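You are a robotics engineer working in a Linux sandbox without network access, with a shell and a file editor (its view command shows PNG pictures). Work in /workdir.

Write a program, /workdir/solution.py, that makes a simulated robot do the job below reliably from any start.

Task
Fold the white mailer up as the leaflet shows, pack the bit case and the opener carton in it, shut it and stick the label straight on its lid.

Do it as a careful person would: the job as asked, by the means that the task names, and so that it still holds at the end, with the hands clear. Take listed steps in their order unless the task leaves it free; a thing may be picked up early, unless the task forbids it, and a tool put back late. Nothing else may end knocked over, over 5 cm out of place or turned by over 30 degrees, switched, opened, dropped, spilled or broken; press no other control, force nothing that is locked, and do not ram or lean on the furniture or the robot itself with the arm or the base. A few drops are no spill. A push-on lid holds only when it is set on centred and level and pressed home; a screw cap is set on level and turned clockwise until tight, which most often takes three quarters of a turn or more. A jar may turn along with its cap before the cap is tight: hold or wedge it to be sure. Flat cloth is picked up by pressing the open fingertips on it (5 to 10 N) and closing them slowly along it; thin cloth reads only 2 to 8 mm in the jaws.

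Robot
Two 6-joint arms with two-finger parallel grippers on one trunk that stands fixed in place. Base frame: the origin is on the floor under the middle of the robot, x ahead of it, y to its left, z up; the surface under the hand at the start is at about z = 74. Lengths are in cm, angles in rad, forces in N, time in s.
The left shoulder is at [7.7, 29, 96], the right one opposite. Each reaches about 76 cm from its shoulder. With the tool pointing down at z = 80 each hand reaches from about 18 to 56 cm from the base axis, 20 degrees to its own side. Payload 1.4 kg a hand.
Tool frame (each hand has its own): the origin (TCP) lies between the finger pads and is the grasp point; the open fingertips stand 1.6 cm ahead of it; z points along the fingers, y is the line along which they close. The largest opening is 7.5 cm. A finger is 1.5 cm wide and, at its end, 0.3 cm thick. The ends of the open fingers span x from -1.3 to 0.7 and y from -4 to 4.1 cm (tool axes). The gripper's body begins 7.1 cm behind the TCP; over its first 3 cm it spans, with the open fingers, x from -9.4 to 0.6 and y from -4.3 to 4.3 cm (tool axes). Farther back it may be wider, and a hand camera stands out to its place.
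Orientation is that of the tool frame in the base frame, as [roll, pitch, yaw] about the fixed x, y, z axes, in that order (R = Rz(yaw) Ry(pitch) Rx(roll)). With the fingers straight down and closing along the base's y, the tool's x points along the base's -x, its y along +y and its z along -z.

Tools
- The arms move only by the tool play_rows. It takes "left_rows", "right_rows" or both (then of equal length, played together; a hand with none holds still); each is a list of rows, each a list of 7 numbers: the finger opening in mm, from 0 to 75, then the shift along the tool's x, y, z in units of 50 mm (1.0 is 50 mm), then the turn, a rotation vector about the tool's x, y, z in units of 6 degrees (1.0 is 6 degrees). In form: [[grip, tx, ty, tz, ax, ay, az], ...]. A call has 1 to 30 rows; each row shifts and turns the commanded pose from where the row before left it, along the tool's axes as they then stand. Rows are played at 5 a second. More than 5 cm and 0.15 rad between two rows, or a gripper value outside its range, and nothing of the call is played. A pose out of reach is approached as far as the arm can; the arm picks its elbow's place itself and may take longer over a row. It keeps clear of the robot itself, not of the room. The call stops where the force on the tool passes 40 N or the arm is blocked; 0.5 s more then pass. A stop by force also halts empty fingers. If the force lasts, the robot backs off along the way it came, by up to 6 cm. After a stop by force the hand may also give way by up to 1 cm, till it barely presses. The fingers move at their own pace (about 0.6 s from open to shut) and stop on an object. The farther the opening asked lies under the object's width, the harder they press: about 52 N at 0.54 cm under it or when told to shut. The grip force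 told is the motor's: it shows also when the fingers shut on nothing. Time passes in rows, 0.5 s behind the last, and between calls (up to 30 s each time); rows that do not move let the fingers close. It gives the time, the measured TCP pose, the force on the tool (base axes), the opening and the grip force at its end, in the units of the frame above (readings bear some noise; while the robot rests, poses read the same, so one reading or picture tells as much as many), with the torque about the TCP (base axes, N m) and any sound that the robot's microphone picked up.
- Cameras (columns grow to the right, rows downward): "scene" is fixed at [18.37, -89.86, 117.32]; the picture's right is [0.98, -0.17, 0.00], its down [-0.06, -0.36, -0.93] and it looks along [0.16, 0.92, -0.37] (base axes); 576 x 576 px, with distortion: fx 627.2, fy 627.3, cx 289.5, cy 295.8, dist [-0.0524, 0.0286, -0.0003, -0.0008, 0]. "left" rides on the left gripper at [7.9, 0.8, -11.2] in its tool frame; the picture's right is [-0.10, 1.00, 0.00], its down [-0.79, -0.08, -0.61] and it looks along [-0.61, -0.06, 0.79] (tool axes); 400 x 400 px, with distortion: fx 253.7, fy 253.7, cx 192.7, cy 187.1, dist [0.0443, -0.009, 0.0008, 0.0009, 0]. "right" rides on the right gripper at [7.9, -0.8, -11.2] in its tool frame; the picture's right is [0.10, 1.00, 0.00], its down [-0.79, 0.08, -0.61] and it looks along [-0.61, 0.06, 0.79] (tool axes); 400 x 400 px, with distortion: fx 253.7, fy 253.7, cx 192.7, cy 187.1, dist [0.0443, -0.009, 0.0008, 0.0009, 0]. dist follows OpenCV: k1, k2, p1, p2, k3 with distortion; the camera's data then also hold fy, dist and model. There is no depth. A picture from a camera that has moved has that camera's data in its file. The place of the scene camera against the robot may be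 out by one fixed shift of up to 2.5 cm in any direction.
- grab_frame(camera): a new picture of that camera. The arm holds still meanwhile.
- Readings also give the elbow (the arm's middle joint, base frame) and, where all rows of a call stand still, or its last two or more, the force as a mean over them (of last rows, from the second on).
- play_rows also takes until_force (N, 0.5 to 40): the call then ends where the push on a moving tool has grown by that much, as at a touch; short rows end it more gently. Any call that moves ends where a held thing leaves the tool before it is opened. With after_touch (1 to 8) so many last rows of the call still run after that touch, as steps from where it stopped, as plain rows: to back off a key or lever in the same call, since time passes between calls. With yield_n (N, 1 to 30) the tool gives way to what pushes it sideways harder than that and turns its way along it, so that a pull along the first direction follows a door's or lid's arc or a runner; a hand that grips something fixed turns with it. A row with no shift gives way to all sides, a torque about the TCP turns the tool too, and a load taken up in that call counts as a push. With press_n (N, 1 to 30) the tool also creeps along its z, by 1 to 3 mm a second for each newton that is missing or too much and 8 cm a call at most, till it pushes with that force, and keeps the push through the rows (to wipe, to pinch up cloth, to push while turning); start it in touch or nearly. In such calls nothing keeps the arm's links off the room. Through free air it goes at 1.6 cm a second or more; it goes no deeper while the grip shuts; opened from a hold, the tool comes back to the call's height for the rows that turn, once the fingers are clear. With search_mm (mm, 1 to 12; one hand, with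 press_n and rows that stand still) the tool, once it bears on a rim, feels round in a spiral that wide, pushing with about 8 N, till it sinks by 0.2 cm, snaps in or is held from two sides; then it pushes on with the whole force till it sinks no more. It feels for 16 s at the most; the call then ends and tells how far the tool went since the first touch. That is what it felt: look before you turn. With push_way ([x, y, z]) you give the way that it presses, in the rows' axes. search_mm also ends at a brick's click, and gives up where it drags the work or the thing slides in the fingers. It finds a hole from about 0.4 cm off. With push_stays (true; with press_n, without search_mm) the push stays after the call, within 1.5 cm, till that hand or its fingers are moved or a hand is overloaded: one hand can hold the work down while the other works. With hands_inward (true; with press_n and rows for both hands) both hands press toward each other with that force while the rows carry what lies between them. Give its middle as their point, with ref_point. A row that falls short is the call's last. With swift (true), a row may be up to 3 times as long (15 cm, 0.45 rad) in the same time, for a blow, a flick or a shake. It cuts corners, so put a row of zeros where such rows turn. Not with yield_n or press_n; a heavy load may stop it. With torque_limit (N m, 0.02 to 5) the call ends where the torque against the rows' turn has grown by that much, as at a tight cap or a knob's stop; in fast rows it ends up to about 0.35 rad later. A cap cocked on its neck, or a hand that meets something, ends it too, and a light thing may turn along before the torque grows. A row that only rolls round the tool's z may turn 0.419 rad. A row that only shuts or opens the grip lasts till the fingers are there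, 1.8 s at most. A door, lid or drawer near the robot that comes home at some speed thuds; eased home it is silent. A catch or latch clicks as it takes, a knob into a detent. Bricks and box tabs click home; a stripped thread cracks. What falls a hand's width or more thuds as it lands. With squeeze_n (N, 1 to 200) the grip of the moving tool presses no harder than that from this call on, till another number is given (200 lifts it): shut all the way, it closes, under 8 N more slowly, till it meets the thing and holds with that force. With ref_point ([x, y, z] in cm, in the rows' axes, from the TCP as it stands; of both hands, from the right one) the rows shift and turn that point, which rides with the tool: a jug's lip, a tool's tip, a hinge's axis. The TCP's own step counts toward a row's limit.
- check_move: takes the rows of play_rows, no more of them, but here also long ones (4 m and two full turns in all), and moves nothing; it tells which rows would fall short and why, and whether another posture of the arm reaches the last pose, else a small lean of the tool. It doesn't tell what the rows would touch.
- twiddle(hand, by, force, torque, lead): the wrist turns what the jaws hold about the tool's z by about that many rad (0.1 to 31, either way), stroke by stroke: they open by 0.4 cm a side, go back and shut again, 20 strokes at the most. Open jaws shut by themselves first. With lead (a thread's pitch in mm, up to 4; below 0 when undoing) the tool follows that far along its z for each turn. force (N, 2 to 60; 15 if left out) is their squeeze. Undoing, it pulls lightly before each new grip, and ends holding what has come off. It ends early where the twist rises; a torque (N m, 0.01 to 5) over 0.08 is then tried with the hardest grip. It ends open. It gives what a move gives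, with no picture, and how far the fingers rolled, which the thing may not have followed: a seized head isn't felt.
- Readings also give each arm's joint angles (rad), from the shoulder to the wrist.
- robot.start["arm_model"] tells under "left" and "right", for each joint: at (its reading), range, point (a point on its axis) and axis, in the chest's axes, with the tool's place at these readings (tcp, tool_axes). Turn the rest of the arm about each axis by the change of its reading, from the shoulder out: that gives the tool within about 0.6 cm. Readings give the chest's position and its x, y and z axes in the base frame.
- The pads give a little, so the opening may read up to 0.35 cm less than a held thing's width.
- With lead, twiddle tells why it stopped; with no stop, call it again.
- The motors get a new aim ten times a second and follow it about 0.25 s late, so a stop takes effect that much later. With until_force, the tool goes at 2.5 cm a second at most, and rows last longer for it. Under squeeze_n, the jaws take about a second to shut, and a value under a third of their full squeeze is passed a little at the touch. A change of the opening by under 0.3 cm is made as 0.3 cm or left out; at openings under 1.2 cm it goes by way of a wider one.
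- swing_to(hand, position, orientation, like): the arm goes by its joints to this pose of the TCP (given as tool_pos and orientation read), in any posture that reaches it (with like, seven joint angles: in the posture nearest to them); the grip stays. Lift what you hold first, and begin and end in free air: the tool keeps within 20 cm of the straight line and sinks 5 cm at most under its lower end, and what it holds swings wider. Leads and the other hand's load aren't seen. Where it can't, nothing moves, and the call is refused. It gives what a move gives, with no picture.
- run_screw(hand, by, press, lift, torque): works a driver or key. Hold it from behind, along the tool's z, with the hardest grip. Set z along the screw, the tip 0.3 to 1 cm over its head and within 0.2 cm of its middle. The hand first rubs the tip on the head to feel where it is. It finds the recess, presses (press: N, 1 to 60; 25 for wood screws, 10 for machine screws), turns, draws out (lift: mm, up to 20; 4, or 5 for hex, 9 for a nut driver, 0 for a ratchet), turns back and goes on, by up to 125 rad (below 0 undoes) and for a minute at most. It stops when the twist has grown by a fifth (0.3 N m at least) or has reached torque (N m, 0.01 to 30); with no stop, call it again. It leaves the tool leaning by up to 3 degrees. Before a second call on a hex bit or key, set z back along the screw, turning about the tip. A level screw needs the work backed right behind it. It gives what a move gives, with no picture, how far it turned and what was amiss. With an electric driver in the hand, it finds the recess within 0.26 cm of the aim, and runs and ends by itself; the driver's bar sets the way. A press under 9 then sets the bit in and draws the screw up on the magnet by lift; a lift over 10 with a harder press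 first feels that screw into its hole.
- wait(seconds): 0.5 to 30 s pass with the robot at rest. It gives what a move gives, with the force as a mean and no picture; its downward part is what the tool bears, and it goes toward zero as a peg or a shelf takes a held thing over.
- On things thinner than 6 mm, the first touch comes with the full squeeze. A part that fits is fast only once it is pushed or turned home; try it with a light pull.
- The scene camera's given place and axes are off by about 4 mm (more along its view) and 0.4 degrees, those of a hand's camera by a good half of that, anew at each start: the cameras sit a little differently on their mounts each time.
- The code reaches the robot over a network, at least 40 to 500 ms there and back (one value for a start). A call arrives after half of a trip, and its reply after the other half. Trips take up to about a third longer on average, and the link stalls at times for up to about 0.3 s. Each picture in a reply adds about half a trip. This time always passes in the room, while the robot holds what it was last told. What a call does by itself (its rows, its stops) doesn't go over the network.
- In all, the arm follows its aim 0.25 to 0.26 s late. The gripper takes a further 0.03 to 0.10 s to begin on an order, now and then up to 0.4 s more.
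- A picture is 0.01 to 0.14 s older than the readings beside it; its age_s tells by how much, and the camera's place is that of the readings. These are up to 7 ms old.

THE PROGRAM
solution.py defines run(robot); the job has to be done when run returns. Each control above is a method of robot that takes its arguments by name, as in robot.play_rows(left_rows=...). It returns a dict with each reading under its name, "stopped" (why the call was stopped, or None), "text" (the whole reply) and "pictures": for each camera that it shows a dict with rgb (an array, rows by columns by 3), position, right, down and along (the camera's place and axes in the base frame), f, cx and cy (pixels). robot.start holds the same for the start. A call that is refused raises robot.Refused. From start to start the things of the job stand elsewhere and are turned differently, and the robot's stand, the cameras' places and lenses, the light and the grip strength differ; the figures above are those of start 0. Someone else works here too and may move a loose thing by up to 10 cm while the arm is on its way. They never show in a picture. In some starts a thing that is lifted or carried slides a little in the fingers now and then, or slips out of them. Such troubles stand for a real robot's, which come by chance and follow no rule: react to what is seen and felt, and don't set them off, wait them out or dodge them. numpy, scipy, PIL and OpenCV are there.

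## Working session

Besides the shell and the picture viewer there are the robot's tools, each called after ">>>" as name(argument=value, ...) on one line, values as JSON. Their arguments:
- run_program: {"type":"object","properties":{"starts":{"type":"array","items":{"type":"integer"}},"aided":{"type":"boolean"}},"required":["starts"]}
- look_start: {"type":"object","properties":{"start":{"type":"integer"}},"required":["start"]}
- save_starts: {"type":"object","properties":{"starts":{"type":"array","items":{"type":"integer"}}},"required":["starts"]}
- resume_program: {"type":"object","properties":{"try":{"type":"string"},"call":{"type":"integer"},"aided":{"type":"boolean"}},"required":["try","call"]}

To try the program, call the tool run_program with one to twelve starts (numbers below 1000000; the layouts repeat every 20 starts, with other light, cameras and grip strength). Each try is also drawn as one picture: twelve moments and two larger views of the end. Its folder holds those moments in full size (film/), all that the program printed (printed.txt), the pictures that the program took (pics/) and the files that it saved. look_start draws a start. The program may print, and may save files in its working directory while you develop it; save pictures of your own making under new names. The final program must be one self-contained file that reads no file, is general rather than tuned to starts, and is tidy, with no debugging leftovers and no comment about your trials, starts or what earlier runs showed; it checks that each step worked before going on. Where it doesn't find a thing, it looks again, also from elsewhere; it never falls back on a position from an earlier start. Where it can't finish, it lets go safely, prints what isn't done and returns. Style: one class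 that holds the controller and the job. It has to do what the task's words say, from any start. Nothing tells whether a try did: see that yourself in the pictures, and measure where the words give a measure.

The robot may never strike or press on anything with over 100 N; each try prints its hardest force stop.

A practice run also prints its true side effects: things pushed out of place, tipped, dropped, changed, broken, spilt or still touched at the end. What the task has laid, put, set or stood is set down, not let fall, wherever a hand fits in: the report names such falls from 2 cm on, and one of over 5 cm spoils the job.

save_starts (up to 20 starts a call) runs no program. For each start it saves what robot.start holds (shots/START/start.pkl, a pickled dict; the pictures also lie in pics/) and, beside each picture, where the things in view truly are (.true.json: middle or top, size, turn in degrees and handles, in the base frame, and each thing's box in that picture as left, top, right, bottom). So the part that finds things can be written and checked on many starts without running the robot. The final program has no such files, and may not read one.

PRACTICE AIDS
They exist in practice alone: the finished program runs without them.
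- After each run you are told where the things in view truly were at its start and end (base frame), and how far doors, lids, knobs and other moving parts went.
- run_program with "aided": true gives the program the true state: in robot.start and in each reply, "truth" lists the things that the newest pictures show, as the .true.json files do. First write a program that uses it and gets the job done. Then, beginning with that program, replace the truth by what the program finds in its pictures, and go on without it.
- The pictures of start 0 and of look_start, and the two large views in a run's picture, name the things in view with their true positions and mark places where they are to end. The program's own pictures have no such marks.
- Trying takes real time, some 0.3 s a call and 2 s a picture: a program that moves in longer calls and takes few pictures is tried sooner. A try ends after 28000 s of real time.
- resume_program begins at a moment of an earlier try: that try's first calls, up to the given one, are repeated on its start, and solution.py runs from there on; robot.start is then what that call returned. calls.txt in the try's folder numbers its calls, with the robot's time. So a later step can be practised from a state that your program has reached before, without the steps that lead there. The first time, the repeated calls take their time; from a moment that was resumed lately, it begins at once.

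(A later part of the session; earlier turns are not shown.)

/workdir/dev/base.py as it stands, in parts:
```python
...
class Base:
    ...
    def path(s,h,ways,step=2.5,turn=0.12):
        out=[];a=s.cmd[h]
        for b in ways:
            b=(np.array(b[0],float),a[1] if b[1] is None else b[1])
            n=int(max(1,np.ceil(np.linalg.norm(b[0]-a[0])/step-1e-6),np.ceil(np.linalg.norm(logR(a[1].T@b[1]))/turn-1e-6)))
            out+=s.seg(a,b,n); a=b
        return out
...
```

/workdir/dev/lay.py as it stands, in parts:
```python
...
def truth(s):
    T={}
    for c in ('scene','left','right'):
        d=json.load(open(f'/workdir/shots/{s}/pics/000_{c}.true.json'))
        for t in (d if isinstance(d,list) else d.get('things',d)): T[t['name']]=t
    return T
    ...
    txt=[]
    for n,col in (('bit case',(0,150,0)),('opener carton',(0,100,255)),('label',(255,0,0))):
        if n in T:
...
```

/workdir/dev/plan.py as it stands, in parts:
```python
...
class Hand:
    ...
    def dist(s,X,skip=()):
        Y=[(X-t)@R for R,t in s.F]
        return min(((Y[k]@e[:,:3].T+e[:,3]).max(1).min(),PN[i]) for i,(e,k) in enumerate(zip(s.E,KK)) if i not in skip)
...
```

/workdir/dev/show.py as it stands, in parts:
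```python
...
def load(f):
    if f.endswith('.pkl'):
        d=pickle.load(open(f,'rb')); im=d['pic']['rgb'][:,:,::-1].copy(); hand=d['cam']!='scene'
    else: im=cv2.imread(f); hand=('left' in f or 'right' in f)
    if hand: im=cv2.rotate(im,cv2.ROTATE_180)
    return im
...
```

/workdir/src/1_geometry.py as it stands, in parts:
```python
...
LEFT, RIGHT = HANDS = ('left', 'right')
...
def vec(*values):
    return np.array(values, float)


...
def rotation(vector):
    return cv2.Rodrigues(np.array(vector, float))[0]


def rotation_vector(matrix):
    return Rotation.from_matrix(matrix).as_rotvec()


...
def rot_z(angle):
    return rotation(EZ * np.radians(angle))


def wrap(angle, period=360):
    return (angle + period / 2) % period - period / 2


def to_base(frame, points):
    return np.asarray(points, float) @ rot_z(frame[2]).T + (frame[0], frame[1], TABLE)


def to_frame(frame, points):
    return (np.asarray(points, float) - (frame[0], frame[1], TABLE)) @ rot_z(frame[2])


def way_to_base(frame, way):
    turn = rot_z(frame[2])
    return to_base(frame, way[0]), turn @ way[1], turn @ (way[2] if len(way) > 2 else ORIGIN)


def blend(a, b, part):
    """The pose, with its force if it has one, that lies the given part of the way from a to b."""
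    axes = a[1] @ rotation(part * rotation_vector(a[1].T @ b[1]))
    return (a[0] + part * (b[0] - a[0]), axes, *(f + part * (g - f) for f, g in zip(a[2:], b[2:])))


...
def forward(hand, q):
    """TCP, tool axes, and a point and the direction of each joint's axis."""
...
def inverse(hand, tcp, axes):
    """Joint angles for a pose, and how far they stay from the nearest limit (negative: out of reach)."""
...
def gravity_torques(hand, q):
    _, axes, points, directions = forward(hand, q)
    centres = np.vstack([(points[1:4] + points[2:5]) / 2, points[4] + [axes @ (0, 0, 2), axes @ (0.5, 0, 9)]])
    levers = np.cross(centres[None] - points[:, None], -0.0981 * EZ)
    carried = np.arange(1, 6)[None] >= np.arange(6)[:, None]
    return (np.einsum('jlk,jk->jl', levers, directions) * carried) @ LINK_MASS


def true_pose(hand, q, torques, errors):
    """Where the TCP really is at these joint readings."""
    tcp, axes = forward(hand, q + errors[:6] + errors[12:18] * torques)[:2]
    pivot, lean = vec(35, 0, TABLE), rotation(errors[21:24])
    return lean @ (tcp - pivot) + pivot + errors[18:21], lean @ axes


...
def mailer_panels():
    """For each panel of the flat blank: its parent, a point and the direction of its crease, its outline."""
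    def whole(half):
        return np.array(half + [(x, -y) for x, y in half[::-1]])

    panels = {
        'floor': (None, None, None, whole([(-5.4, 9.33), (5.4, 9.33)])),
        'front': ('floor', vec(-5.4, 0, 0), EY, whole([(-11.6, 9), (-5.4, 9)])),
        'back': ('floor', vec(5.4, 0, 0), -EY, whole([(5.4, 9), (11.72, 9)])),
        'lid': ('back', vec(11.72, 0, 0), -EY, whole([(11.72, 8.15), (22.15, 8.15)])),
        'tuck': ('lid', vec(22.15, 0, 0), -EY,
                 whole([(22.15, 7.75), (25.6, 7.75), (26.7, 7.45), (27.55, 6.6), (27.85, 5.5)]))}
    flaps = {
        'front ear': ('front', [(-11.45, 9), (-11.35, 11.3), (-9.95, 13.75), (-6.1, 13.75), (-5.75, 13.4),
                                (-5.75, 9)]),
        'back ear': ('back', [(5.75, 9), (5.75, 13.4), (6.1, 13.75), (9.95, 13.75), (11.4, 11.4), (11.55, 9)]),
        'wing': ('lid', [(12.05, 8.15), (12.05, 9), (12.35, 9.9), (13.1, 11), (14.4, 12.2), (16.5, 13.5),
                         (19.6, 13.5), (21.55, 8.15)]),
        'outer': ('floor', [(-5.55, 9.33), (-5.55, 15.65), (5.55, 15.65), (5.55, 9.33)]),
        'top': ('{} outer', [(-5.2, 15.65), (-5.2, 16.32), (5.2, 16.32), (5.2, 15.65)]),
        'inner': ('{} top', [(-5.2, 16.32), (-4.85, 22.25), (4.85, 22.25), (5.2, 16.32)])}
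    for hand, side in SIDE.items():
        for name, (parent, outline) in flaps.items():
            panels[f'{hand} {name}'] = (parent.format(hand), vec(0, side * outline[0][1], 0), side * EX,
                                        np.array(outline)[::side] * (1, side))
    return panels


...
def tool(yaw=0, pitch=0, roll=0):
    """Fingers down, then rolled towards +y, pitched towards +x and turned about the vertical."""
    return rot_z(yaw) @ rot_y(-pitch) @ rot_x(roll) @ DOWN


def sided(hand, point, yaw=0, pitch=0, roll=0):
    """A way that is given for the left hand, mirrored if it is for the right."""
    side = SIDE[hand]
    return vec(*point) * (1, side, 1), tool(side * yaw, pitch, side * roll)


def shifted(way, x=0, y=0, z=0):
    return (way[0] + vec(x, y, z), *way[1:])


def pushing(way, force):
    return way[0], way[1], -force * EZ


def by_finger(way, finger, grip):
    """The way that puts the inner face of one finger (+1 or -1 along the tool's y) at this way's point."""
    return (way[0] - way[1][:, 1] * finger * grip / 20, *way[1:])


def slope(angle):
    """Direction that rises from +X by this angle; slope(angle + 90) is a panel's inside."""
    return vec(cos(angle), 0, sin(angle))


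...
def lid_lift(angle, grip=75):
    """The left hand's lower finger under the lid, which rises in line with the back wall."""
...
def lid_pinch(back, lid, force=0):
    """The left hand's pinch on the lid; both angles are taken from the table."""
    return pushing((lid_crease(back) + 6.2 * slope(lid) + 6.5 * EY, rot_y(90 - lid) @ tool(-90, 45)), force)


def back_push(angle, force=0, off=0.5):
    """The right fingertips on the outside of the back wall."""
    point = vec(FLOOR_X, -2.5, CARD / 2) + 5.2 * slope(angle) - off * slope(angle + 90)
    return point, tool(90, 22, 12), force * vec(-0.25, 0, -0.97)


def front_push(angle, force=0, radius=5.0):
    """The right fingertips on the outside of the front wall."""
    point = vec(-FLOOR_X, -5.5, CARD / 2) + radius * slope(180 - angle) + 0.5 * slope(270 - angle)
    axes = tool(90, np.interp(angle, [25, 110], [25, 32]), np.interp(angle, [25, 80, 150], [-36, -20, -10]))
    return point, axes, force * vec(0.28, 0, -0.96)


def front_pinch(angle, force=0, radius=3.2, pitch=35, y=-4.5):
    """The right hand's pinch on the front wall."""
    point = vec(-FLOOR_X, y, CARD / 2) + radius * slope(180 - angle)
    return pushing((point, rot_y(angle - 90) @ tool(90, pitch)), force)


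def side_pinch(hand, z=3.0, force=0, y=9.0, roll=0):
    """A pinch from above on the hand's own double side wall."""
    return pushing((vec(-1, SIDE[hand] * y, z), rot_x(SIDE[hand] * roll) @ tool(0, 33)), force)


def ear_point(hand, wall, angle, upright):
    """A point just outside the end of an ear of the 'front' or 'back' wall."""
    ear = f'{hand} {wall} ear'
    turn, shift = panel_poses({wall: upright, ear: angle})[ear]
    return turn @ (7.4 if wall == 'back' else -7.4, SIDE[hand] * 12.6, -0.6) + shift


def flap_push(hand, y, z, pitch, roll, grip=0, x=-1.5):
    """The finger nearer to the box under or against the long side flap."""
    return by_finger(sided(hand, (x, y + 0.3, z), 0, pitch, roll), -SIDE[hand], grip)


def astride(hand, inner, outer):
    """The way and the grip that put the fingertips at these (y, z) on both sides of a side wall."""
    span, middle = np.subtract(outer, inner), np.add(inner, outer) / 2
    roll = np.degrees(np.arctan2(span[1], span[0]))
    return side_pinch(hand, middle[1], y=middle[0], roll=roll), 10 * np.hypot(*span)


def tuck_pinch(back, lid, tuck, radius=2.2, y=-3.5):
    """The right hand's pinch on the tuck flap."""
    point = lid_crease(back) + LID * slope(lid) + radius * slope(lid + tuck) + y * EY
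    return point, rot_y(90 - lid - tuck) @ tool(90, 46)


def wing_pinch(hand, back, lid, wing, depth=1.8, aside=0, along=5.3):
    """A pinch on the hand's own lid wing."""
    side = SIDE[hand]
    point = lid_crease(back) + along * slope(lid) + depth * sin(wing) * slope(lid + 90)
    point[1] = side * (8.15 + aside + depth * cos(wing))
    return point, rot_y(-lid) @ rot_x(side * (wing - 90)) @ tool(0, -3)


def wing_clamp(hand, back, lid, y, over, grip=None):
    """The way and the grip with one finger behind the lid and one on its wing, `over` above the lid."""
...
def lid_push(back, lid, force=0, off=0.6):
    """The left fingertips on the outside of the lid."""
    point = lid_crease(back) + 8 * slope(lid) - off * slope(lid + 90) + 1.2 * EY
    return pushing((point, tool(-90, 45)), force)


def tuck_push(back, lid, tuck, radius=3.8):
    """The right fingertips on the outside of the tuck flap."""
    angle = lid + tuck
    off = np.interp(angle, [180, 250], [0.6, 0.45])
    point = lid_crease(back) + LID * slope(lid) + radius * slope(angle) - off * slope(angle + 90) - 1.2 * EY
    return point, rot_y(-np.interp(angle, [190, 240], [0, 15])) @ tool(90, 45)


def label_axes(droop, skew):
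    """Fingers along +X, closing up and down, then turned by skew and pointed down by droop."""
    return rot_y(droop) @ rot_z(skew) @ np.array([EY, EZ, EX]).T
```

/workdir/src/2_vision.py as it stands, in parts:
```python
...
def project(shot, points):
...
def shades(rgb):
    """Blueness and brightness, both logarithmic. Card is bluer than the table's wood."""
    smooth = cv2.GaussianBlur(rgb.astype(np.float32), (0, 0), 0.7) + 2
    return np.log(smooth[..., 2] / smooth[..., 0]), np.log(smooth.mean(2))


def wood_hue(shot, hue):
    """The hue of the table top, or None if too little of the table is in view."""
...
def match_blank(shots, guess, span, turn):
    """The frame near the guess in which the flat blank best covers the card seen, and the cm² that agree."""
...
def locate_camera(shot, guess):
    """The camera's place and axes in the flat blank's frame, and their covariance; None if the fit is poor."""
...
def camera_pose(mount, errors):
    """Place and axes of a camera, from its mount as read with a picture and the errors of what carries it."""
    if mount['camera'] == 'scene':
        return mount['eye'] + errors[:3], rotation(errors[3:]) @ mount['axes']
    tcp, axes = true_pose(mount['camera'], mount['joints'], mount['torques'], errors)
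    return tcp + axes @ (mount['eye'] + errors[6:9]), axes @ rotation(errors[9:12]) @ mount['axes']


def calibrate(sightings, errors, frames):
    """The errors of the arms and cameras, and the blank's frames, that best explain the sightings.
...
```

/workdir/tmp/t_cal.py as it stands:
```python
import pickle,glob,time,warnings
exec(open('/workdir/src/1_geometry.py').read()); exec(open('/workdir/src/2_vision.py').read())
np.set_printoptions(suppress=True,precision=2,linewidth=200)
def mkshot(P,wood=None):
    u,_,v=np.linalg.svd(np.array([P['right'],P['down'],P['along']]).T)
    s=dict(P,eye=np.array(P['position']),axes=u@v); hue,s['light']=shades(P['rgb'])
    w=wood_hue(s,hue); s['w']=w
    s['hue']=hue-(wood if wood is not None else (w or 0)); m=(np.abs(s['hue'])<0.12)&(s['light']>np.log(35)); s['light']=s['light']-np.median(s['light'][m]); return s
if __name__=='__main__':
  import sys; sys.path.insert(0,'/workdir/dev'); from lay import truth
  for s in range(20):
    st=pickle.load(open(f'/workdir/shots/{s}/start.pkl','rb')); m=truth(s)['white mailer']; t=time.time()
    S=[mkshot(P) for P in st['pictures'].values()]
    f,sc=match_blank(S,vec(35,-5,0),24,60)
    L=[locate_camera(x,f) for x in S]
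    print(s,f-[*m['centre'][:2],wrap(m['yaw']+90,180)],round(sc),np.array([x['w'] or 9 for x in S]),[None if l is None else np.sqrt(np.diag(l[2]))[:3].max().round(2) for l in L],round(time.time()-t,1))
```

View /workdir/tmp/a.png

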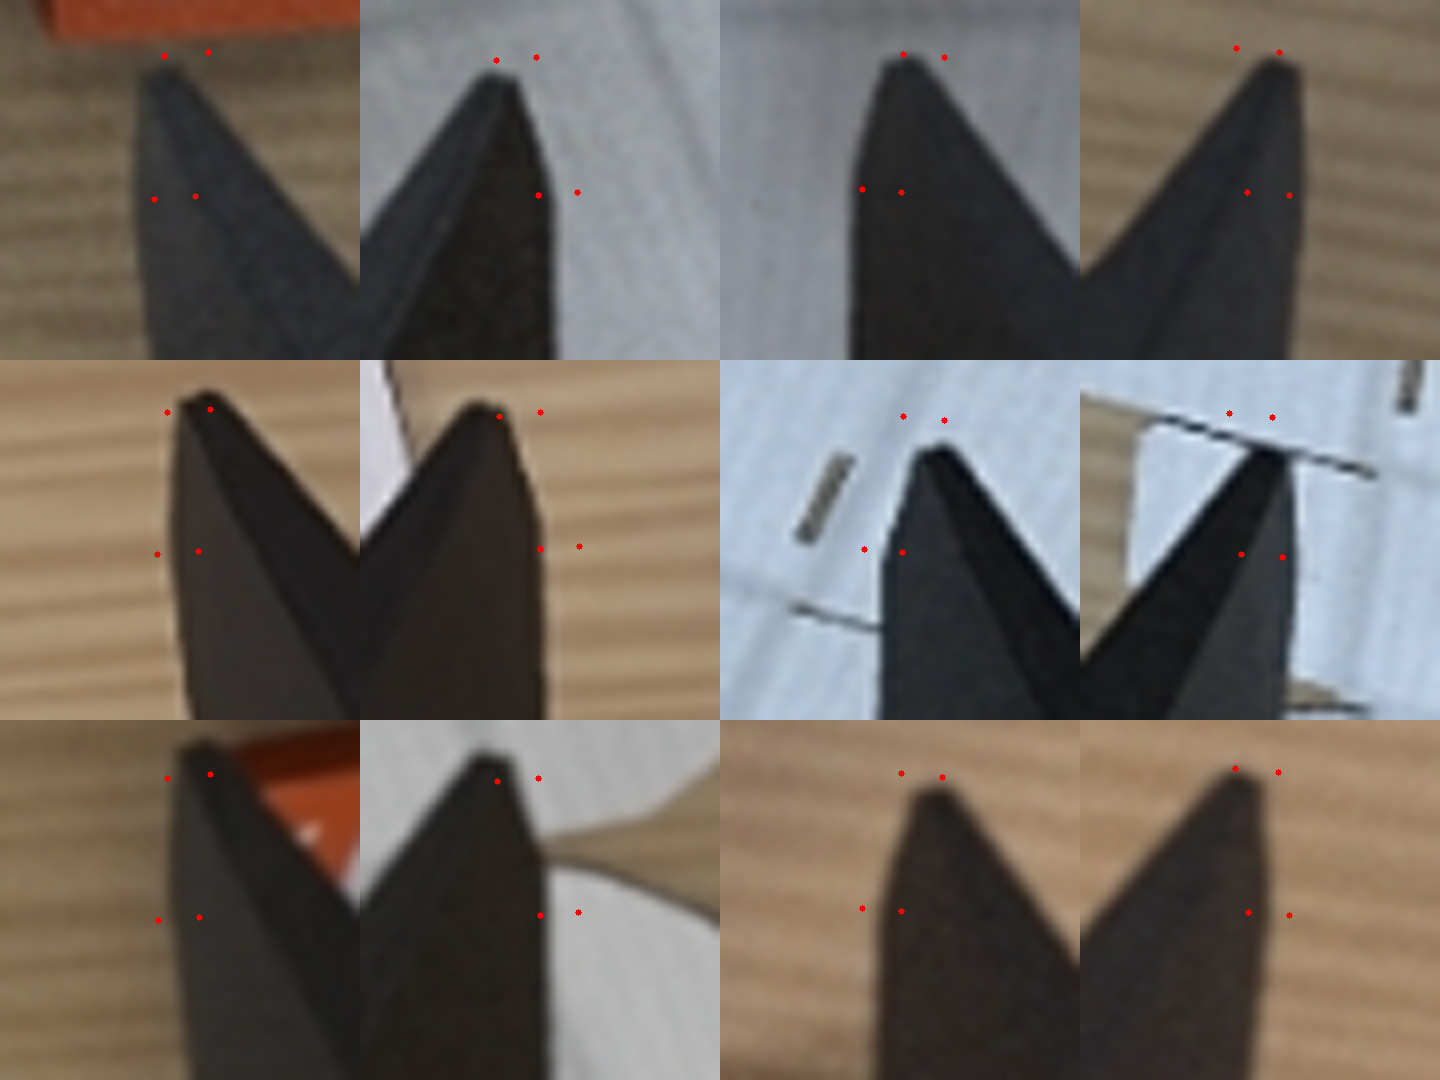

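```bash
cd /workdir && cat > tmp/t_tip.py <<'E'
import sys; sys.path.insert(0,'/workdir/tmp')
from t_cal import *
APEX=np.array([(-0.6,3.9,1.6),(-0.6,-3.9,1.6)])
def apexes(shot,guesses):
    found=[]
    for guess in guesses:
        patch=cv2.getRectSubPix(shot['rgb'].mean(2).astype(np.float32),(25,25),tuple(map(float,guess)))
        patch=cv2.resize(patch,None,fx=4,fy=4,interpolation=cv2.INTER_CUBIC)
        _,labels=cv2.connectedComponents((patch<np.mean(np.percentile(patch,[5,65]))).astype(np.uint8))
        rows,columns=np.nonzero(labels==np.bincount(labels[-1],minlength=2)[1:].argmax()+1)
        top=rows<rows.min()+12
        found.append(guess+(vec(columns[top].mean(),rows[top].mean()-6)-49.5)/4)
    return np.array(found)
D={h:[] for h in HANDS}
for s in range(20):
  st=pickle.load(open(f'/workdir/shots/{s}/start.pkl','rb'))
  for c in HANDS:
    sh=mkshot(st['pictures'][c]); p=np.array(st[c+'_tool_pos']); R=Rotation.from_euler('xyz',st[c+'_orientation']).as_matrix()
    g=project(sh,APEX@R.T+p); a=apexes(sh,g); D[c].append((a-g).ravel())
for c in HANDS:
    d=np.array(D[c]); print(c,np.median(d,0),d.mean(0),d.std(0)); print(np.c_[d[:,0]-d[:,2],d[:,1]-d[:,3],(d[:,0]+d[:,2])/2,(d[:,1]+d[:,3])/2].T.round(1))
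S=pickle.load(open('/workdir/tmp/sight.pkl','rb')); M=pickle.load(open('/workdir/tmp/models.pkl','rb'))
FR={0:(29.2,-3.4,8.6),3:(36.9,-8.0,-7.7),11:(37.8,2.7,2.8)}
for s in S:
    E,F,mis=calibrate(S[s],{LEFT:np.zeros(24),RIGHT:np.zeros(24),'scene':np.zeros(6)},[FR[s]]); st=pickle.load(open(f'/workdir/shots/{s}/start.pkl','rb'))
    for c in HANDS:
        m=[x[0] for x in S[s] if x[0]['camera']==c][0]; sh=mkshot(st['pictures'][c]); g=project(dict(sh,eye=m['eye'],axes=m['axes']),APEX)
        print(s,c,'seen',D[c][s],*[(project(dict(sh,eye=m['eye']+e[6:9],axes=rotation(e[9:12])@m['axes']),APEX)-g).ravel() for e in (E[c],M[s,c])])
        A=[(apexes(pickle.load(open(f,'rb'))['pic'],g)-g).ravel() for f in sorted(glob.glob(f'/workdir/runs/004_start{s}/p*_{c}.pkl'))]; print('      ',np.median(A,0),np.std(A,0))
E
python3 tmp/t_tip.py
```

```text
left [  3.99 -12.45  -6.33 -12.43] [  3.7  -12.32  -6.16 -12.17] [3.56 0.59 1.84 1.02]
[[  8.6  13.3   6.9  14.8  13.6   5.2  10.7  13.4   7.3  11.8   7.3  13.9  11.8  11.4   7.9  10.2   9.3  -0.3   7.9  12.1]
 [  0.   -0.   -2.   -0.   -0.   -0.6   0.   -0.   -0.   -0.   -0.   -0.   -0.1   0.   -0.    0.   -0.   -0.1  -0.   -0. ]
 [ -3.8   1.1  -3.2  -1.4  -0.1  -3.2  -3.    0.7  -0.3   0.7  -0.5  -1.1   1.1  -1.1   3.   -3.7  -2.1  -6.8  -1.5   0.5]
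 [-12.4 -12.4  -8.8 -12.5 -12.5 -12.  -12.5 -12.4 -12.4 -12.5 -12.4 -12.5 -12.5 -12.5 -12.4 -12.5 -12.4 -12.5 -12.4 -12.5]]
right [  5.66 -12.42  -3.54 -12.44] [  5.79 -12.4   -3.89 -12.45] [1.89 0.07 2.89 0.03]
[[  4.5  10.8   3.8   6.8  11.6  10.4   9.2   8.4   7.8  13.5  12.1  13.6  13.5  10.8   6.7  11.9   6.6  13.3   8.1  10.3]
 [  0.    0.   -0.    0.1   0.1   0.    0.    0.    0.   -0.    0.1   0.    0.1   0.1   0.1  -0.    0.    0.    0.3   0. ]
 [  1.6   3.5   1.2   3.7  -2.3   2.1   0.6   1.2   3.1   1.1  -1.9   0.8  -1.1  -3.4   0.3   2.    2.3  -0.1   3.9   0.5]
 [-12.4 -12.5 -12.4 -12.4 -12.5 -12.4 -12.4 -12.4 -12.4 -12.5 -12.5 -12.4 -12.5 -12.4 -12.4 -12.5 -12.4 -12.5 -12.3 -12.4]]
0 left seen [  0.55 -12.44  -8.06 -12.44] [-0.89  1.7  -2.43  1.65] [-1.38 -0.94 -2.1  -0.89]
       [  0.76 -12.44  -8.1  -12.45] [0.2  0.01 0.08 0.01]
0 right seen [  3.87 -12.43  -0.59 -12.44] [-1.34  0.67  1.32  1.42] [-1.13 -1.22  2.5  -0.38]
       [  3.87 -12.43  -2.99 -12.44] [0.13 0.01 0.13 0.01]
3 left seen [  6.01 -12.49  -8.75 -12.48] [ 1.35 -1.59 -2.91 -1.12] [ 0.19 -4.21 -2.06 -3.73]
       [  5.01 -12.44  -8.94 -12.47] [2.82 0.67 2.06 2.42]
3 right seen [  7.06 -12.37   0.28 -12.43] [1.49 6.86 1.75 7.01] [1.88 4.25 3.61 4.62]
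       [  7.85 -11.5    1.35 -12.19] [0.23 1.02 0.24 0.22]
11 left seen [  5.9  -12.49  -8.   -12.47] [-0.   -2.47 -4.25 -2.15] [-0.11 -5.82 -3.47 -5.34]
       [  5.79 -12.49  -8.22 -12.47] [0.24 0.   0.08 0.01]
11 right seen [  7.6  -12.43  -6.   -12.44] [-0.24  1.35 -3.96  0.92] [-0.76 -2.06 -2.65 -2.55]
       [  5.07 -12.41  -7.49 -12.49] [0.13 0.01 0.11 0.01]
```

```bash
cd /workdir && sed -i 's/APEX=np.array(\[(-0.6,3.9,1.6),(-0.6,-3.9,1.6)\])/APEX=np.array([(0.6,3.9,1.6),(0.6,-3.9,1.6)])/' tmp/t_tip.py && python3 tmp/t_tip.py
```

```text
left [ 1.83 -0.38 -0.88  0.28] [ 1.97 -0.48 -0.75  0.34] [3.12 4.4  2.37 3.34]
[[ 0.3  6.   0.2  7.   6.1 -1.5  2.1  0.8  0.1  1.7 -1.1 11.2  2.5 10.7 -1.2  2.1  1.4  2.6  0.   3. ]
 [-0.3  1.  -0.5 -1.  -0.7 -0.  -1.  -0.5  0.  -0.4 -1.  -2.6  0.1 -8.3  0.1 -0.4 -0.6 -0.6  0.6 -0.1]
 [-2.5  2.4 -1.4 -1.3  1.1 -1.3 -2.4  2.1  1.3  2.7  0.7  1.9  2.7  3.8  4.2 -3.4 -0.6  0.1  0.4  1.8]
 [ 1.9  3.   7.8 -1.7 -4.6  5.1 -0.3 -0.4  3.5 -6.   2.5 -4.5 -1.2 -7.9  0.8 -0.2  1.9  0.   2.8 -3.6]]
right [ 0.09  1.63 -0.88  1.14] [ 0.41  1.37 -1.33  0.91] [2.2  1.97 2.99 2.28]
[[-4.1  3.1 -4.6 -0.   2.5  1.6  2.1 -0.1  0.5  4.9  4.5  4.6  6.1  4.  -0.7  3.5 -1.7  4.8  1.4  2.4]
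 [-0.8  0.4 -0.1 -0.2  2.6  0.5  0.7  0.8 -0.2  0.1  1.2  1.2  1.2  0.5 -0.5  0.6 -0.3  0.9  0.2  0.2]
 [ 0.   3.7 -0.4  2.  -3.7  0.7 -1.  -0.1  1.3  0.7 -4.1 -0.4 -3.2 -5.3 -1.2  0.8  0.9 -1.1  2.1 -1. ]
 [ 0.9 -1.5  1.3  3.6 -0.8  1.3  3.4  1.4  3.2 -1.6 -0.6  1.1 -0.1  3.8  2.3  0.6  1.9 -4.2  4.4  2.4]]
0 left seen [-2.38  1.75 -2.65  2.01] [-0.89  1.58 -2.62  1.55] [-1.42 -1.08 -2.24 -1.03]
       [-2.09  1.3  -2.66  1.52] [3.68 4.06 2.3  1.68]
0 right seen [-2.04  0.49  2.06  1.27] [-1.52  1.11  1.4   1.88] [-1.33 -0.74  2.63  0.14]
       [-2.34 -1.04  0.19 -0.47] [1.14 0.43 1.93 2.3 ]
3 left seen [ 2.25 -2.23 -4.78 -1.19] [ 1.5  -2.27 -3.25 -1.72] [ 0.26 -4.7  -2.29 -4.18]
       [ 1.79  0.34 -4.69  1.04] [2.22 3.73 2.82 4.4 ]
3 right seen [1.95 3.55 1.97 3.72] [1.55 7.25 1.84 7.44] [1.89 4.71 3.79 5.13]
       [2.81 5.04 2.71 5.42] [1.36 3.49 4.15 3.66]
11 left seen [ 7.51 -5.85 -3.67 -3.23] [ 0.08 -3.2  -4.67 -2.8 ] [-0.05 -6.6  -3.81 -6.05]
       [ 1.7  -3.45 -4.1  -2.48] [1.79 2.06 0.33 0.13]
11 right seen [ 1.93  1.73 -2.66  0.51] [-0.08  0.93 -4.19  0.43] [-0.68 -2.4  -2.8  -2.94]
       [-0.61  2.03 -4.78  1.15] [0.21 0.18 3.01 2.25]
```

```bash
cd /workdir/src && cat > 3_control.py <<'E'
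# ---------------------------------------------------------------- the job

# Left-hand poses (point, yaw, pitch, roll) from which the flat blank is seen; the right hand mirrors them.
WIDE_STATIONS = [((0, 14, 16), -20, 10, 0), ((4, 18, 14), -70, 20, 0), ((4, 14, 14), 10, 10, -35),
                 ((8, 16, 14), -60, 20, -35)]
CLOSE_STATIONS = WIDE_STATIONS
LOOKOUT = ((-1, 21, 15), -70, 25, 0)
PARKED = ((-3, 36, 18), -60, 30, 0)

# Where the mailer stands for the front and back walls and the left side, for the right side, and afterwards.
FIRST_PLACE, SECOND_PLACE, LAST_PLACE = vec(39, 3, 8), vec(38, 15, 0), vec(36, 0, 0)

# Size and grip force of what is packed, in the order of packing.
ITEMS = {'bit case': (vec(10, 4.8, 1.9), 20), 'opener carton': (vec(12.8, 4.2, 1.8), 10)}
LABEL_LENGTH, LABEL_WIDTH, LABEL_HEIGHT, LABEL_GRIP = 8.0, 5.8, 7.5, 1.5
LID_TOP = WALL + CARD / 2


class MailerJob:
    def __init__(self, robot):
        self.robot = robot
        self.reading = robot.start
        self.errors = {LEFT: np.zeros(24), RIGHT: np.zeros(24), 'scene': np.zeros(6)}
        self.sightings, self.blank_frames = [], []
        self.wood_hues = {camera: [] for camera in self.errors}
        self.box = ORIGIN.copy()
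        self.folds = dict.fromkeys(PANELS, 0.0)
        self.grips = {hand: 10 * self.opening(hand) for hand in HANDS}
        self.commanded, self.aims = {}, {}
        for hand in HANDS:
            self.rest(hand)

    # ------------------------------------------------------------ controller

    @staticmethod
    def expect(condition, complaint):
        if not condition:
            raise RuntimeError(complaint)

    def opening(self, hand):
        return self.reading[f'{hand}_opening']

    def read_pose(self, hand):
        return (vec(*self.reading[f'{hand}_tool_pos']),
                Rotation.from_euler('xyz', self.reading[f'{hand}_orientation']).as_matrix())

    def corrected(self, hand, tcp, axes):
        q = inverse(hand, tcp, axes)[0]
        return true_pose(hand, q, gravity_torques(hand, q), self.errors[hand])

    def tip(self, hand, frame=None):
        """The way at which the hand is, in the given frame or the box frame."""
        frame = self.box if frame is None else frame
        tcp, axes = self.corrected(hand, *self.read_pose(hand))
        return to_frame(frame, tcp + axes @ TIP), rot_z(-frame[2]) @ axes

    def aim(self, hand, frame=None):
        """The way to which the hand was last sent, without its force."""
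        frame = self.box if frame is None else frame
        return to_frame(frame, self.aims[hand][0]), rot_z(-frame[2]) @ self.aims[hand][1]

    def rest(self, hand):
        """Take the place where the hand is as the start of its next move."""
        self.commanded[hand] = self.read_pose(hand)
        self.aims[hand] = way_to_base(ORIGIN, self.tip(hand, ORIGIN))

    def command_for(self, hand, tip, axes, force):
        """The pose to ask for so that the soft, misreading arm stands at the tip pose and exerts the force."""
        goal = tip - axes @ TIP
        tcp, turn = goal, axes
        for _ in range(3):
            got = self.corrected(hand, tcp, turn)
            tcp, turn = tcp + goal - got[0], axes @ got[1].T @ turn
        if not force.any():
            return tcp, turn
        q = inverse(hand, tcp, turn)[0]
        _, _, points, directions = forward(hand, q)
        torques = np.cross(directions, tcp + turn @ TIP - points) @ force / 100
        return forward(hand, q + torques / JOINT_STIFFNESS)[:2]

    def slack(self, hand, ways, frame):
        """How far (rad) the joints stay from their limits at these ways."""
        return min(inverse(hand, *self.command_for(hand, *way_to_base(frame, way)))[1] for way in ways)

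    def rows_to(self, poses):
        """Rows for each hand that lead from its commanded pose to the given one."""
        gaps = np.array([gap(self.commanded[hand], pose) for hand, pose in poses.items()])
        count = int((gaps / (4.9, 0.147)).max()) + 1
        rows = {hand: [] for hand in poses}
        for hand, pose in poses.items():
            first = last = self.commanded[hand]
            for i in range(count):
                now = blend(first, pose, (i + 1) / count)
                shift, turn = (now[0] - last[0]) @ last[1], rotation_vector(last[1].T @ now[1])
                rows[hand].append(np.r_[self.grips[hand], shift / 5, np.degrees(turn) / 6].tolist())
                last = now
            self.commanded[hand] = pose
        return rows

    def play(self, path, **options):
        """Play a list of {hand: pose}. Returns why it stopped early, or None."""
        parts = [self.rows_to(poses) for poses in path]
        rows = {hand: [row for part in parts for row in part[hand]] for hand in path[0]}
        for first in range(0, max(map(len, rows.values())), 30):
            self.reading = self.robot.play_rows(
                **{f'{hand}_rows': rows[hand][first:first + 30] for hand in rows}, **options)
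            stop = self.reading['stopped'] or ('out of reach' if 'out of reach' in self.reading['text'] else None)
            if stop:
                for hand in rows:
                    self.rest(hand)
                return str(stop)
        return None

    def move(self, routes, grip=None, step=2.5, free=False, frame=None, **options):
        """Take the hands through their ways together; a shorter route waits at its end.

        After a move through free air, part of the lag that is left is made up in the next move.
        """
        frame = self.box if frame is None else frame
        path, legs = [], []
        for leg in range(max(map(len, routes.values()))):
            goals = {hand: way_to_base(frame, ways[min(leg, len(ways) - 1)]) for hand, ways in routes.items()}
            count = 1
            for hand, goal in goals.items():
                distance, turn = gap(self.aims[hand], goal)
                load = np.linalg.norm(goal[2] - self.aims[hand][2])
                count = max(count, *np.ceil([distance / step, (turn + 0.012 * load) / 0.12, load / 5]).astype(int))
            path += [{hand: self.command_for(hand, *blend(self.aims[hand], goal, (i + 1) / count))
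                      for hand, goal in goals.items()} for i in range(count)]
            self.aims.update(goals)
        if grip is not None:
            self.grips.update(dict.fromkeys(routes, float(np.clip(grip, 0, 75))))
        stop = self.play(path, **options)
        if stop and 'held thing' in stop:
            return self.move({hand: ways[-1:] for hand, ways in routes.items()}, grip, step, free, frame, **options)
        self.expect(not stop, f'a move was stopped ({stop})')
        if free:
            for hand in routes:
                self.commanded[hand] = blend(self.commanded[hand], self.read_pose(hand), 0.6)

    def go(self, hand, *ways, **options):
        self.move({hand: ways}, **options)

    def both(self, route, **options):
        self.move({hand: route(hand) for hand in HANDS}, **options)

    def swing(self, hand, way, frame=None):
        """Ways from the hand's aim to the given way that are straight in joint space and do not dip."""
        frame = self.box if frame is None else frame
        ends = self.aims[hand], way_to_base(frame, way)
        q = [inverse(hand, end[0] - end[1] @ TIP, end[1])[0] for end in ends]
        ways = []
        for part in (0.25, 0.5, 0.75):
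            tcp, axes = forward(hand, q[0] + part * (q[1] - q[0]))[:2]
            tip = tcp + axes @ TIP
            tip[2] = max(tip[2], min(ends[0][0][2], ends[1][0][2]))
            ways.append((to_frame(frame, tip), rot_z(-frame[2]) @ axes))
        return ways + [way]

    def fly(self, hand, *ways, frame=None, **options):
        """A free move to the first way by the joints, and on through the others."""
        self.go(hand, *self.swing(hand, ways[0], frame), *ways[1:], frame=frame, **{'step': 4, 'free': True, **options})

    def set_grip(self, grip, *hands, **options):
        self.grips.update(dict.fromkeys(hands, float(np.clip(grip, 0, 75))))
        self.play([{hand: self.commanded[hand] for hand in hands}], **options)

    def holds(self, hand, least=0.12, most=0.45):
        return self.grips[hand] == 0 and least <= self.opening(hand) <= most

    def pinch(self, hand, what, least=0.12, most=0.45, **options):
        self.set_grip(0, hand, **options)
        self.expect(self.holds(hand, least, most), f'the {hand} hand missed {what}')

    def press(self, routes, force, **options):
        """Come down on the last way of each route, feel the height there and bear on it."""
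        self.move({hand: [*ways[:-1], shifted(ways[-1], z=1.5)] for hand, ways in routes.items()},
                  free=True, **options)
        self.move({hand: [shifted(ways[-1], z=-0.4)] for hand, ways in routes.items()}, step=0.7)
        felt = {hand: shifted(ways[-1], z=self.tip(hand)[0][2] - ways[-1][0][2]) for hand, ways in routes.items()}
        self.move({hand: [pushing(way, force)] for hand, way in felt.items()})
        return felt

    def wait(self, seconds):
        self.reading = self.robot.wait(seconds=seconds)

    # ------------------------------------------------------------ seeing

    def develop(self, camera, picture):
        """The shot for a picture taken at the present readings."""
        left, _, right = np.linalg.svd(np.c_[picture['right'], picture['down'], picture['along']])
        mount = {'camera': camera, 'eye': vec(*picture['position']), 'axes': left @ right}
        if camera in HANDS:
            tcp, axes = self.read_pose(camera)
            q = inverse(camera, tcp, axes)[0]
            mount.update(eye=(mount['eye'] - tcp) @ axes, axes=axes.T @ mount['axes'],
                         joints=q, torques=gravity_torques(camera, q))
        shot = {'fy': picture['f'], 'dist': np.zeros(5), **picture, 'mount': mount}
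        shot['eye'], shot['axes'] = camera_pose(mount, self.errors[camera])
        hue, shot['light'] = shades(picture['rgb'])
        hues, wood = self.wood_hues[camera], wood_hue(shot, hue)
        if wood is not None and len(hues) < 9:
            hues.append(wood)
        shot['hue'] = hue - (np.median(hues) if hues else -0.4)
        table = (np.abs(shot['hue']) < 0.12) & (shot['light'] > np.log(35))
        shot['light'] -= np.median(shot['light'][table]) if table.sum() > 500 else np.log(110)
        return shot

    def shoot(self, camera):
        return self.develop(camera, self.robot.grab_frame(camera=camera)['pictures'][camera])

    def withdraw(self, *hands, to=LOOKOUT, via=()):
        """Open the hands and take them to where their cameras overlook the mailer."""
        self.move({hand: self.swing(hand, sided(hand, *to)) for hand in hands}, grip=75, step=4, free=True)

    def look(self, spreads=None, cameras=(LEFT, RIGHT, 'scene')):
        """Bring the box frame, and the folds named in spreads, up to date."""
        raise NotImplementedError

    def find_blank(self, shots=None):
        """Search the whole table for the flat blank, if need be from several places."""
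        for stand in (None, ((26, 22, 22), -25, 5, 0), ((30, 34, 18), -60, 20, 0), ((34, 12, 24), 0, -5, 0)):
            if stand:
                self.both(lambda hand: self.swing(hand, sided(hand, *stand), ORIGIN),
                          grip=75, step=4, free=True, frame=ORIGIN)
            if stand or not shots:
                shots = [self.shoot(camera) for camera in self.errors]
            frame, area = match_blank(shots, vec(35, -5, 0), 28, 60)
            if area > 800:
                self.box = frame
                return
        self.expect(False, 'the flat mailer was not found')

    def survey(self, stations):
        """Look at the flat blank from the stations and calibrate arms and cameras on it."""
        index = len(self.blank_frames)
        frame = vec(np.clip(self.box[0], 30, 36), np.clip(self.box[1], -8, 8), 0)
        sightings = []
        for number, station in enumerate(stations):
            self.both(lambda hand: self.swing(hand, sided(hand, *station), frame),
                      grip=75, step=4, free=True, frame=frame)
            for camera in (self.errors if number == 1 else HANDS):
                shot = self.shoot(camera)
                seen = locate_camera(shot, self.box)
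                if seen:
                    sightings.append((shot['mount'], index, seen))
        errors, frames, misfits = calibrate(self.sightings + sightings, self.errors, self.blank_frames + [self.box])
        for hand in HANDS:
            good = sum(mount['camera'] == hand and misfit < 7
                       for (mount, *_), misfit in zip(sightings, misfits[len(self.sightings):]))
            self.expect(good >= 0.7 * len(stations), 'the pictures of the flat mailer do not agree')
        self.sightings += sightings
        self.errors, self.blank_frames, self.box = errors, list(frames), frames[-1].copy()
        for hand in HANDS:
            self.aims[hand] = way_to_base(ORIGIN, self.tip(hand, ORIGIN))

    def find_item(self, name):
        raise NotImplementedError

    def find_label(self):
        raise NotImplementedError

E
cat > 4_steps.py <<'E'
    # ------------------------------------------------------------ making room

    def item_grasp(self, item, target, keep_turn=False):
        """Tool axes, in the item's frame, and the target frame that leave the left arm most room to move."""
        choices = []
        for end, target_end, pitch in itertools.product((0, 180), (0, 180), (15, 30, 0, -12, 42)):
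            axes, there = tool(end, pitch), target + vec(0, 0, target_end)
            room = min(self.slack(LEFT, [(z * EZ, axes) for z in (0.6, 9)], frame) for frame in (item, there))
            choices.append((min(room, 0.2) - abs(pitch - 15) / 600 + room / 50, axes, there))
        return max(choices, key=lambda choice: choice[0])[1:]

    def pick(self, name, item, axes):
        size, squeeze = ITEMS[name]
        self.fly(LEFT, (8 * EZ, axes), (4 * EZ, axes), grip=75, frame=item)
        self.go(LEFT, (0.7 * EZ, axes), step=1, frame=item)
        self.pinch(LEFT, f'the {name}', size[1] - 0.5, size[1] + 0.3, squeeze_n=squeeze)

    def set_down(self, name, axes, frame, level):
        size = ITEMS[name][0]
        self.go(LEFT, ((level + 0.55) * EZ, axes), step=1.2, frame=frame)
        self.expect(self.holds(LEFT, size[1] - 0.5, size[1] + 0.3), f'the {name} slipped from the fingers')
        self.set_grip(10 * self.opening(LEFT) + 10, LEFT, squeeze_n=200)
        self.go(LEFT, (10 * EZ, axes), free=True, frame=frame)

    def clear_table(self):
        """Set the things to be packed aside if they lie where the mailer will be folded."""
        def corners(name, frame):
            return to_base(frame, ITEMS[name][0] * list(itertools.product((-.5, 0, .5), (-.5, .5), (0,))))[:, :2]

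        places = {name: self.find_item(name) for name in ITEMS}
        for name, other in itertools.permutations(ITEMS):
            if corners(name, places[name])[:, 1].min() > 29:
                continue
            taken = np.vstack([corners(other, places[other]), to_base(self.box, RIM_POINTS)[:, :2]])
            spots = [vec(x, y, 0) for x in (37, 41, 45, 49, 53) for y in (34, 38, 42)]
            spot = max(spots, key=lambda spot: min(np.linalg.norm(
                corners(name, spot)[:, None] - taken, axis=2).min(), 6) - 0.03 * np.abs(spot - (41, 34, 0)).sum())
            axes, spot = self.item_grasp(places[name], spot)
            self.pick(name, places[name], axes)
            self.go(LEFT, (3.7 * EZ, axes), frame=places[name])
            self.go(LEFT, *self.swing(LEFT, (3.7 * EZ, axes), spot), frame=spot)
            self.set_down(name, axes, spot, 0)
            places[name] = spot

    def slide(self, target, height, reach):
        """Slide the mailer to the target frame with both hands' fingertips on it."""
        start = self.box.copy()

        def touch(hand):
            return sided(hand, (0, reach, height + 0.2), -20, 20, 0)

        felt = self.press({hand: self.swing(hand, shifted(touch(hand), z=6)) + [touch(hand)] for hand in HANDS},
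                          8, grip=0, step=4)
        frames = [start + (target - start) * (part, part, part ** 2) for part in np.linspace(0.2, 1, 5)]

        def dragged(hand):
            ways = [way_to_base(frame, pushing(felt[hand], 8)) for frame in frames]
            return [(way[0] - TABLE * EZ, *way[1:]) for way in ways]

        self.both(dragged, step=1.5, frame=ORIGIN)
        self.box = target.copy()
        self.both(lambda hand: [felt[hand], shifted(felt[hand], z=5)], free=True)

    # ------------------------------------------------------------ front and back walls

    def lift_wing(self):
        """Crease the left wing so that it stands clear of the table and a finger fits under it."""
        axes = tool(14, 25, -8)

        def finger(y, z):
            way = by_finger((vec(17.5, y, z), axes), np.sign(axes[1, 1]), 45)
            return way[0] + 0.6 * axes[:, 0] * np.sign(axes[2, 0]), axes

        self.fly(LEFT, finger(14.1, 8), finger(14.1, 1.2), grip=45)
        hold = vec(15.5, 2, 0.6), tool(20, 26, 34)
        self.press({RIGHT: self.swing(RIGHT, shifted(hold, -1.5, -2, 7)) + [hold]}, 18, grip=0, step=4)
        self.go(LEFT, finger(14.1, -0.7), step=0.5)
        level = self.tip(LEFT)[0][2] - finger(14.1, 0)[0][2] + 0.12
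        self.go(LEFT, finger(14.1, level), finger(11.9, level), step=0.5)
        self.go(LEFT, *[finger(8.15 + 3.75 * cos(angle), level + 5.03 * sin(angle))
                        for angle in (1.5, 3, 4.5, 6, *np.linspace(8, 50, 7))], step=1.2)
        self.go(LEFT, shifted(self.aim(LEFT), y=4.1, z=1.5))
        self.go(RIGHT, hold, shifted(hold, x=-2, z=5), free=True)
        self.folds['left wing'] = 14

    def raise_lid(self):
        """Slip a finger under the creased wing, swing lid and back wall upright and pinch the lid."""
        def under(x, y, z):
            return by_finger((vec(x, y, z), tool(22, 0, -68)), 1, 75)

        self.go(LEFT, (vec(17, 15, 8), self.aim(LEFT)[1]), under(15.5, 16, 5), under(15.5, 15, 1.5),
                grip=75, free=True)
        hold = vec(-3, -5, 0.65), tool(60, 40)
        self.press({RIGHT: [shifted(hold, z=5.5), hold]}, 22, grip=50)
        self.go(LEFT, under(15.5, 15, 0.3), under(17, 10.3, 0.3), step=0.7)
        self.go(LEFT, *[lid_lift(angle) for angle in (*np.linspace(6, 66, 11), 75, 85, 96)], step=2)
        for grip in (50, 25, 0):
            self.go(LEFT, lid_lift(96, grip), grip=grip)
        self.expect(self.holds(LEFT), 'the left hand missed the lid')
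        self.go(LEFT, lid_pinch(98, 98, 7))
        self.go(RIGHT, shifted(hold, z=1), shifted(hold, -2, -6, 7.5), free=True)
        self.folds.update({'back': 91, 'lid': 8, 'left wing': 6})

    def fold_back_wall(self):
        """Overbend the back wall so that it stays upright, and bend the lid back out of the way."""
        self.box = FIRST_PLACE.copy()
        self.move({LEFT: [lid_pinch(98, 98, 2)], RIGHT: self.swing(RIGHT, sided(RIGHT, *PARKED))[-1:]}, step=1.5)
        self.withdraw(RIGHT)
        self.look({'back': 6, 'lid': 6})
        self.go(LEFT, *[lid_pinch(angle, angle, 7) for angle in np.linspace(100, 137, 9)], step=1.5)
        self.folds.update(back=136, lid=2)
        self.look({'back': 6, 'lid': 6})
        clear = vec(3, -14, 14), back_push(0)[1]
        self.fly(RIGHT, clear, back_push(136, off=4), grip=0, step=2.5)
        self.go(RIGHT, back_push(136), back_push(141, 12), step=1)
        self.move({LEFT: [lid_pinch(149, 137), lid_pinch(157, 135)], RIGHT: [back_push(149, 20), back_push(157, 28)]},
                  step=0.5)
        self.wait(2)
        self.go(LEFT, *[lid_pinch(154, lid) for lid in (127, 117, 107)], step=1)
        self.wait(4)
        self.go(LEFT, lid_pinch(154, 127))
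        self.move({LEFT: [lid_pinch(147, 121, 3), lid_pinch(139, 115, 7)],
                   RIGHT: [back_push(149, 14), back_push(141, 8)]}, step=0.5)
        self.go(RIGHT, back_push(138, off=4), clear, free=True)
        self.go(LEFT, *[lid_pinch(angle, angle - 24, 4) for angle in np.linspace(134, 96, 8)], step=2)
        self.go(LEFT, lid_pinch(96, 72), grip=50)
        self.folds.update({'back': 95, 'lid': -30, 'left back ear': -40})
        self.withdraw(RIGHT)
        self.look({'back': 8, 'lid': 8})

    def fold_front_wall(self):
        """Lift the blank by its lid to get a finger under the front wall, then overbend that wall."""
        back = self.folds['back']
        lid = back + self.folds['lid'] + 5

        def held(lift):
            return shifted(lid_pinch(back, lid), z=lift)

        def wall(angle, force=0, radius=3.3):
            return front_pinch(angle, force, radius, pitch=26, y=-5)

        def scoop(x, z):
            return vec(x, -5, z) + 3.75 * slope(46), wall(44)[1]

        self.go(LEFT, held(0))
        self.pinch(LEFT, 'the lid')
        self.fly(RIGHT, (vec(-9, -9, 12), wall(70)[1]), scoop(-12.4, 3), scoop(-12.4, 0.9), grip=75, step=2.5)
        self.go(LEFT, held(3), held(6.8), step=1.5)
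        self.go(RIGHT, scoop(-9.3, 0.9), step=1)
        self.go(LEFT, held(0.8), step=1.2)
        for grip in (50, 25, 0):
            self.go(RIGHT, blend(wall(44)[:2], scoop(-9.3, 0.9), grip / 75), grip=grip)
        self.expect(self.holds(RIGHT), 'the right hand missed the front wall')
        self.go(LEFT, held(0.3), grip=45)
        self.go(RIGHT, wall(50, 6), *[wall(angle, 10) for angle in (60, 75, 90)], step=1.5)
        self.go(LEFT, shifted(held(0), y=9, z=3), free=True)
        self.folds['front'] = 87
        self.withdraw(LEFT)
        self.look({'front': 5, 'back': 5, 'lid': 5})
        hold = vec(2.6, 5.5, 0.65), tool(-90, 32, 8)
        self.fly(LEFT, shifted(hold, -2.6, 9.5, 9.5), shifted(hold, z=2.5), grip=0, step=2.5)
        self.press({LEFT: [hold]}, 23)
        self.go(RIGHT, wall(88, radius=3.8))
        self.set_grip(20, RIGHT)
        self.go(RIGHT, wall(72, radius=4.5), wall(60, radius=8), free=True)
        self.go(RIGHT, front_push(30, radius=7.5), front_push(30), grip=0, free=True)
        self.go(RIGHT, *[front_push(angle) for angle in np.linspace(50, 138, 9)],
                front_push(146, 14), front_push(156, 27), step=1.5)
        self.wait(6)
        self.go(RIGHT, *[front_push(angle) for angle in np.linspace(142, 72, 8)])
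        self.folds.update({'front': 93, 'left front ear': -38})
        self.go(RIGHT, front_pinch(75, radius=8.5), front_pinch(92, radius=8.5), free=True)
        self.set_grip(35, RIGHT)
        self.go(RIGHT, front_pinch(92), step=1.5)
        self.pinch(RIGHT, 'the front wall')
        self.go(RIGHT, front_pinch(92, 10))
        self.go(LEFT, shifted(hold, z=1), shifted(hold, -1.6, 0.5, 8.5), shifted(hold, -2, 10, 12), free=True)
        self.go(RIGHT, front_pinch(92, 15))

    # ------------------------------------------------------------ side walls

    def fold_ears(self, hand):
        """Overbend the two ears on this hand's side, so that they stay turned in."""
        def back(angle, turned=None):
            turned = angle if turned is None else turned
            axes = sided(hand, ORIGIN, np.interp(turned, [-50, 30, 100], [0, 12, 35]),
                         np.interp(turned, [-50, 100], [5, -8]), -58)[1]
            return ear_point(hand, 'back', angle, 83), axes

        def front(angle, turned=None):
            roll = np.interp(angle if turned is None else turned, [110, 150], [0, -15])
            return ear_point(hand, 'front', angle, 90), sided(hand, ORIGIN, -75, 50, roll)[1]

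        side = SIDE[hand]
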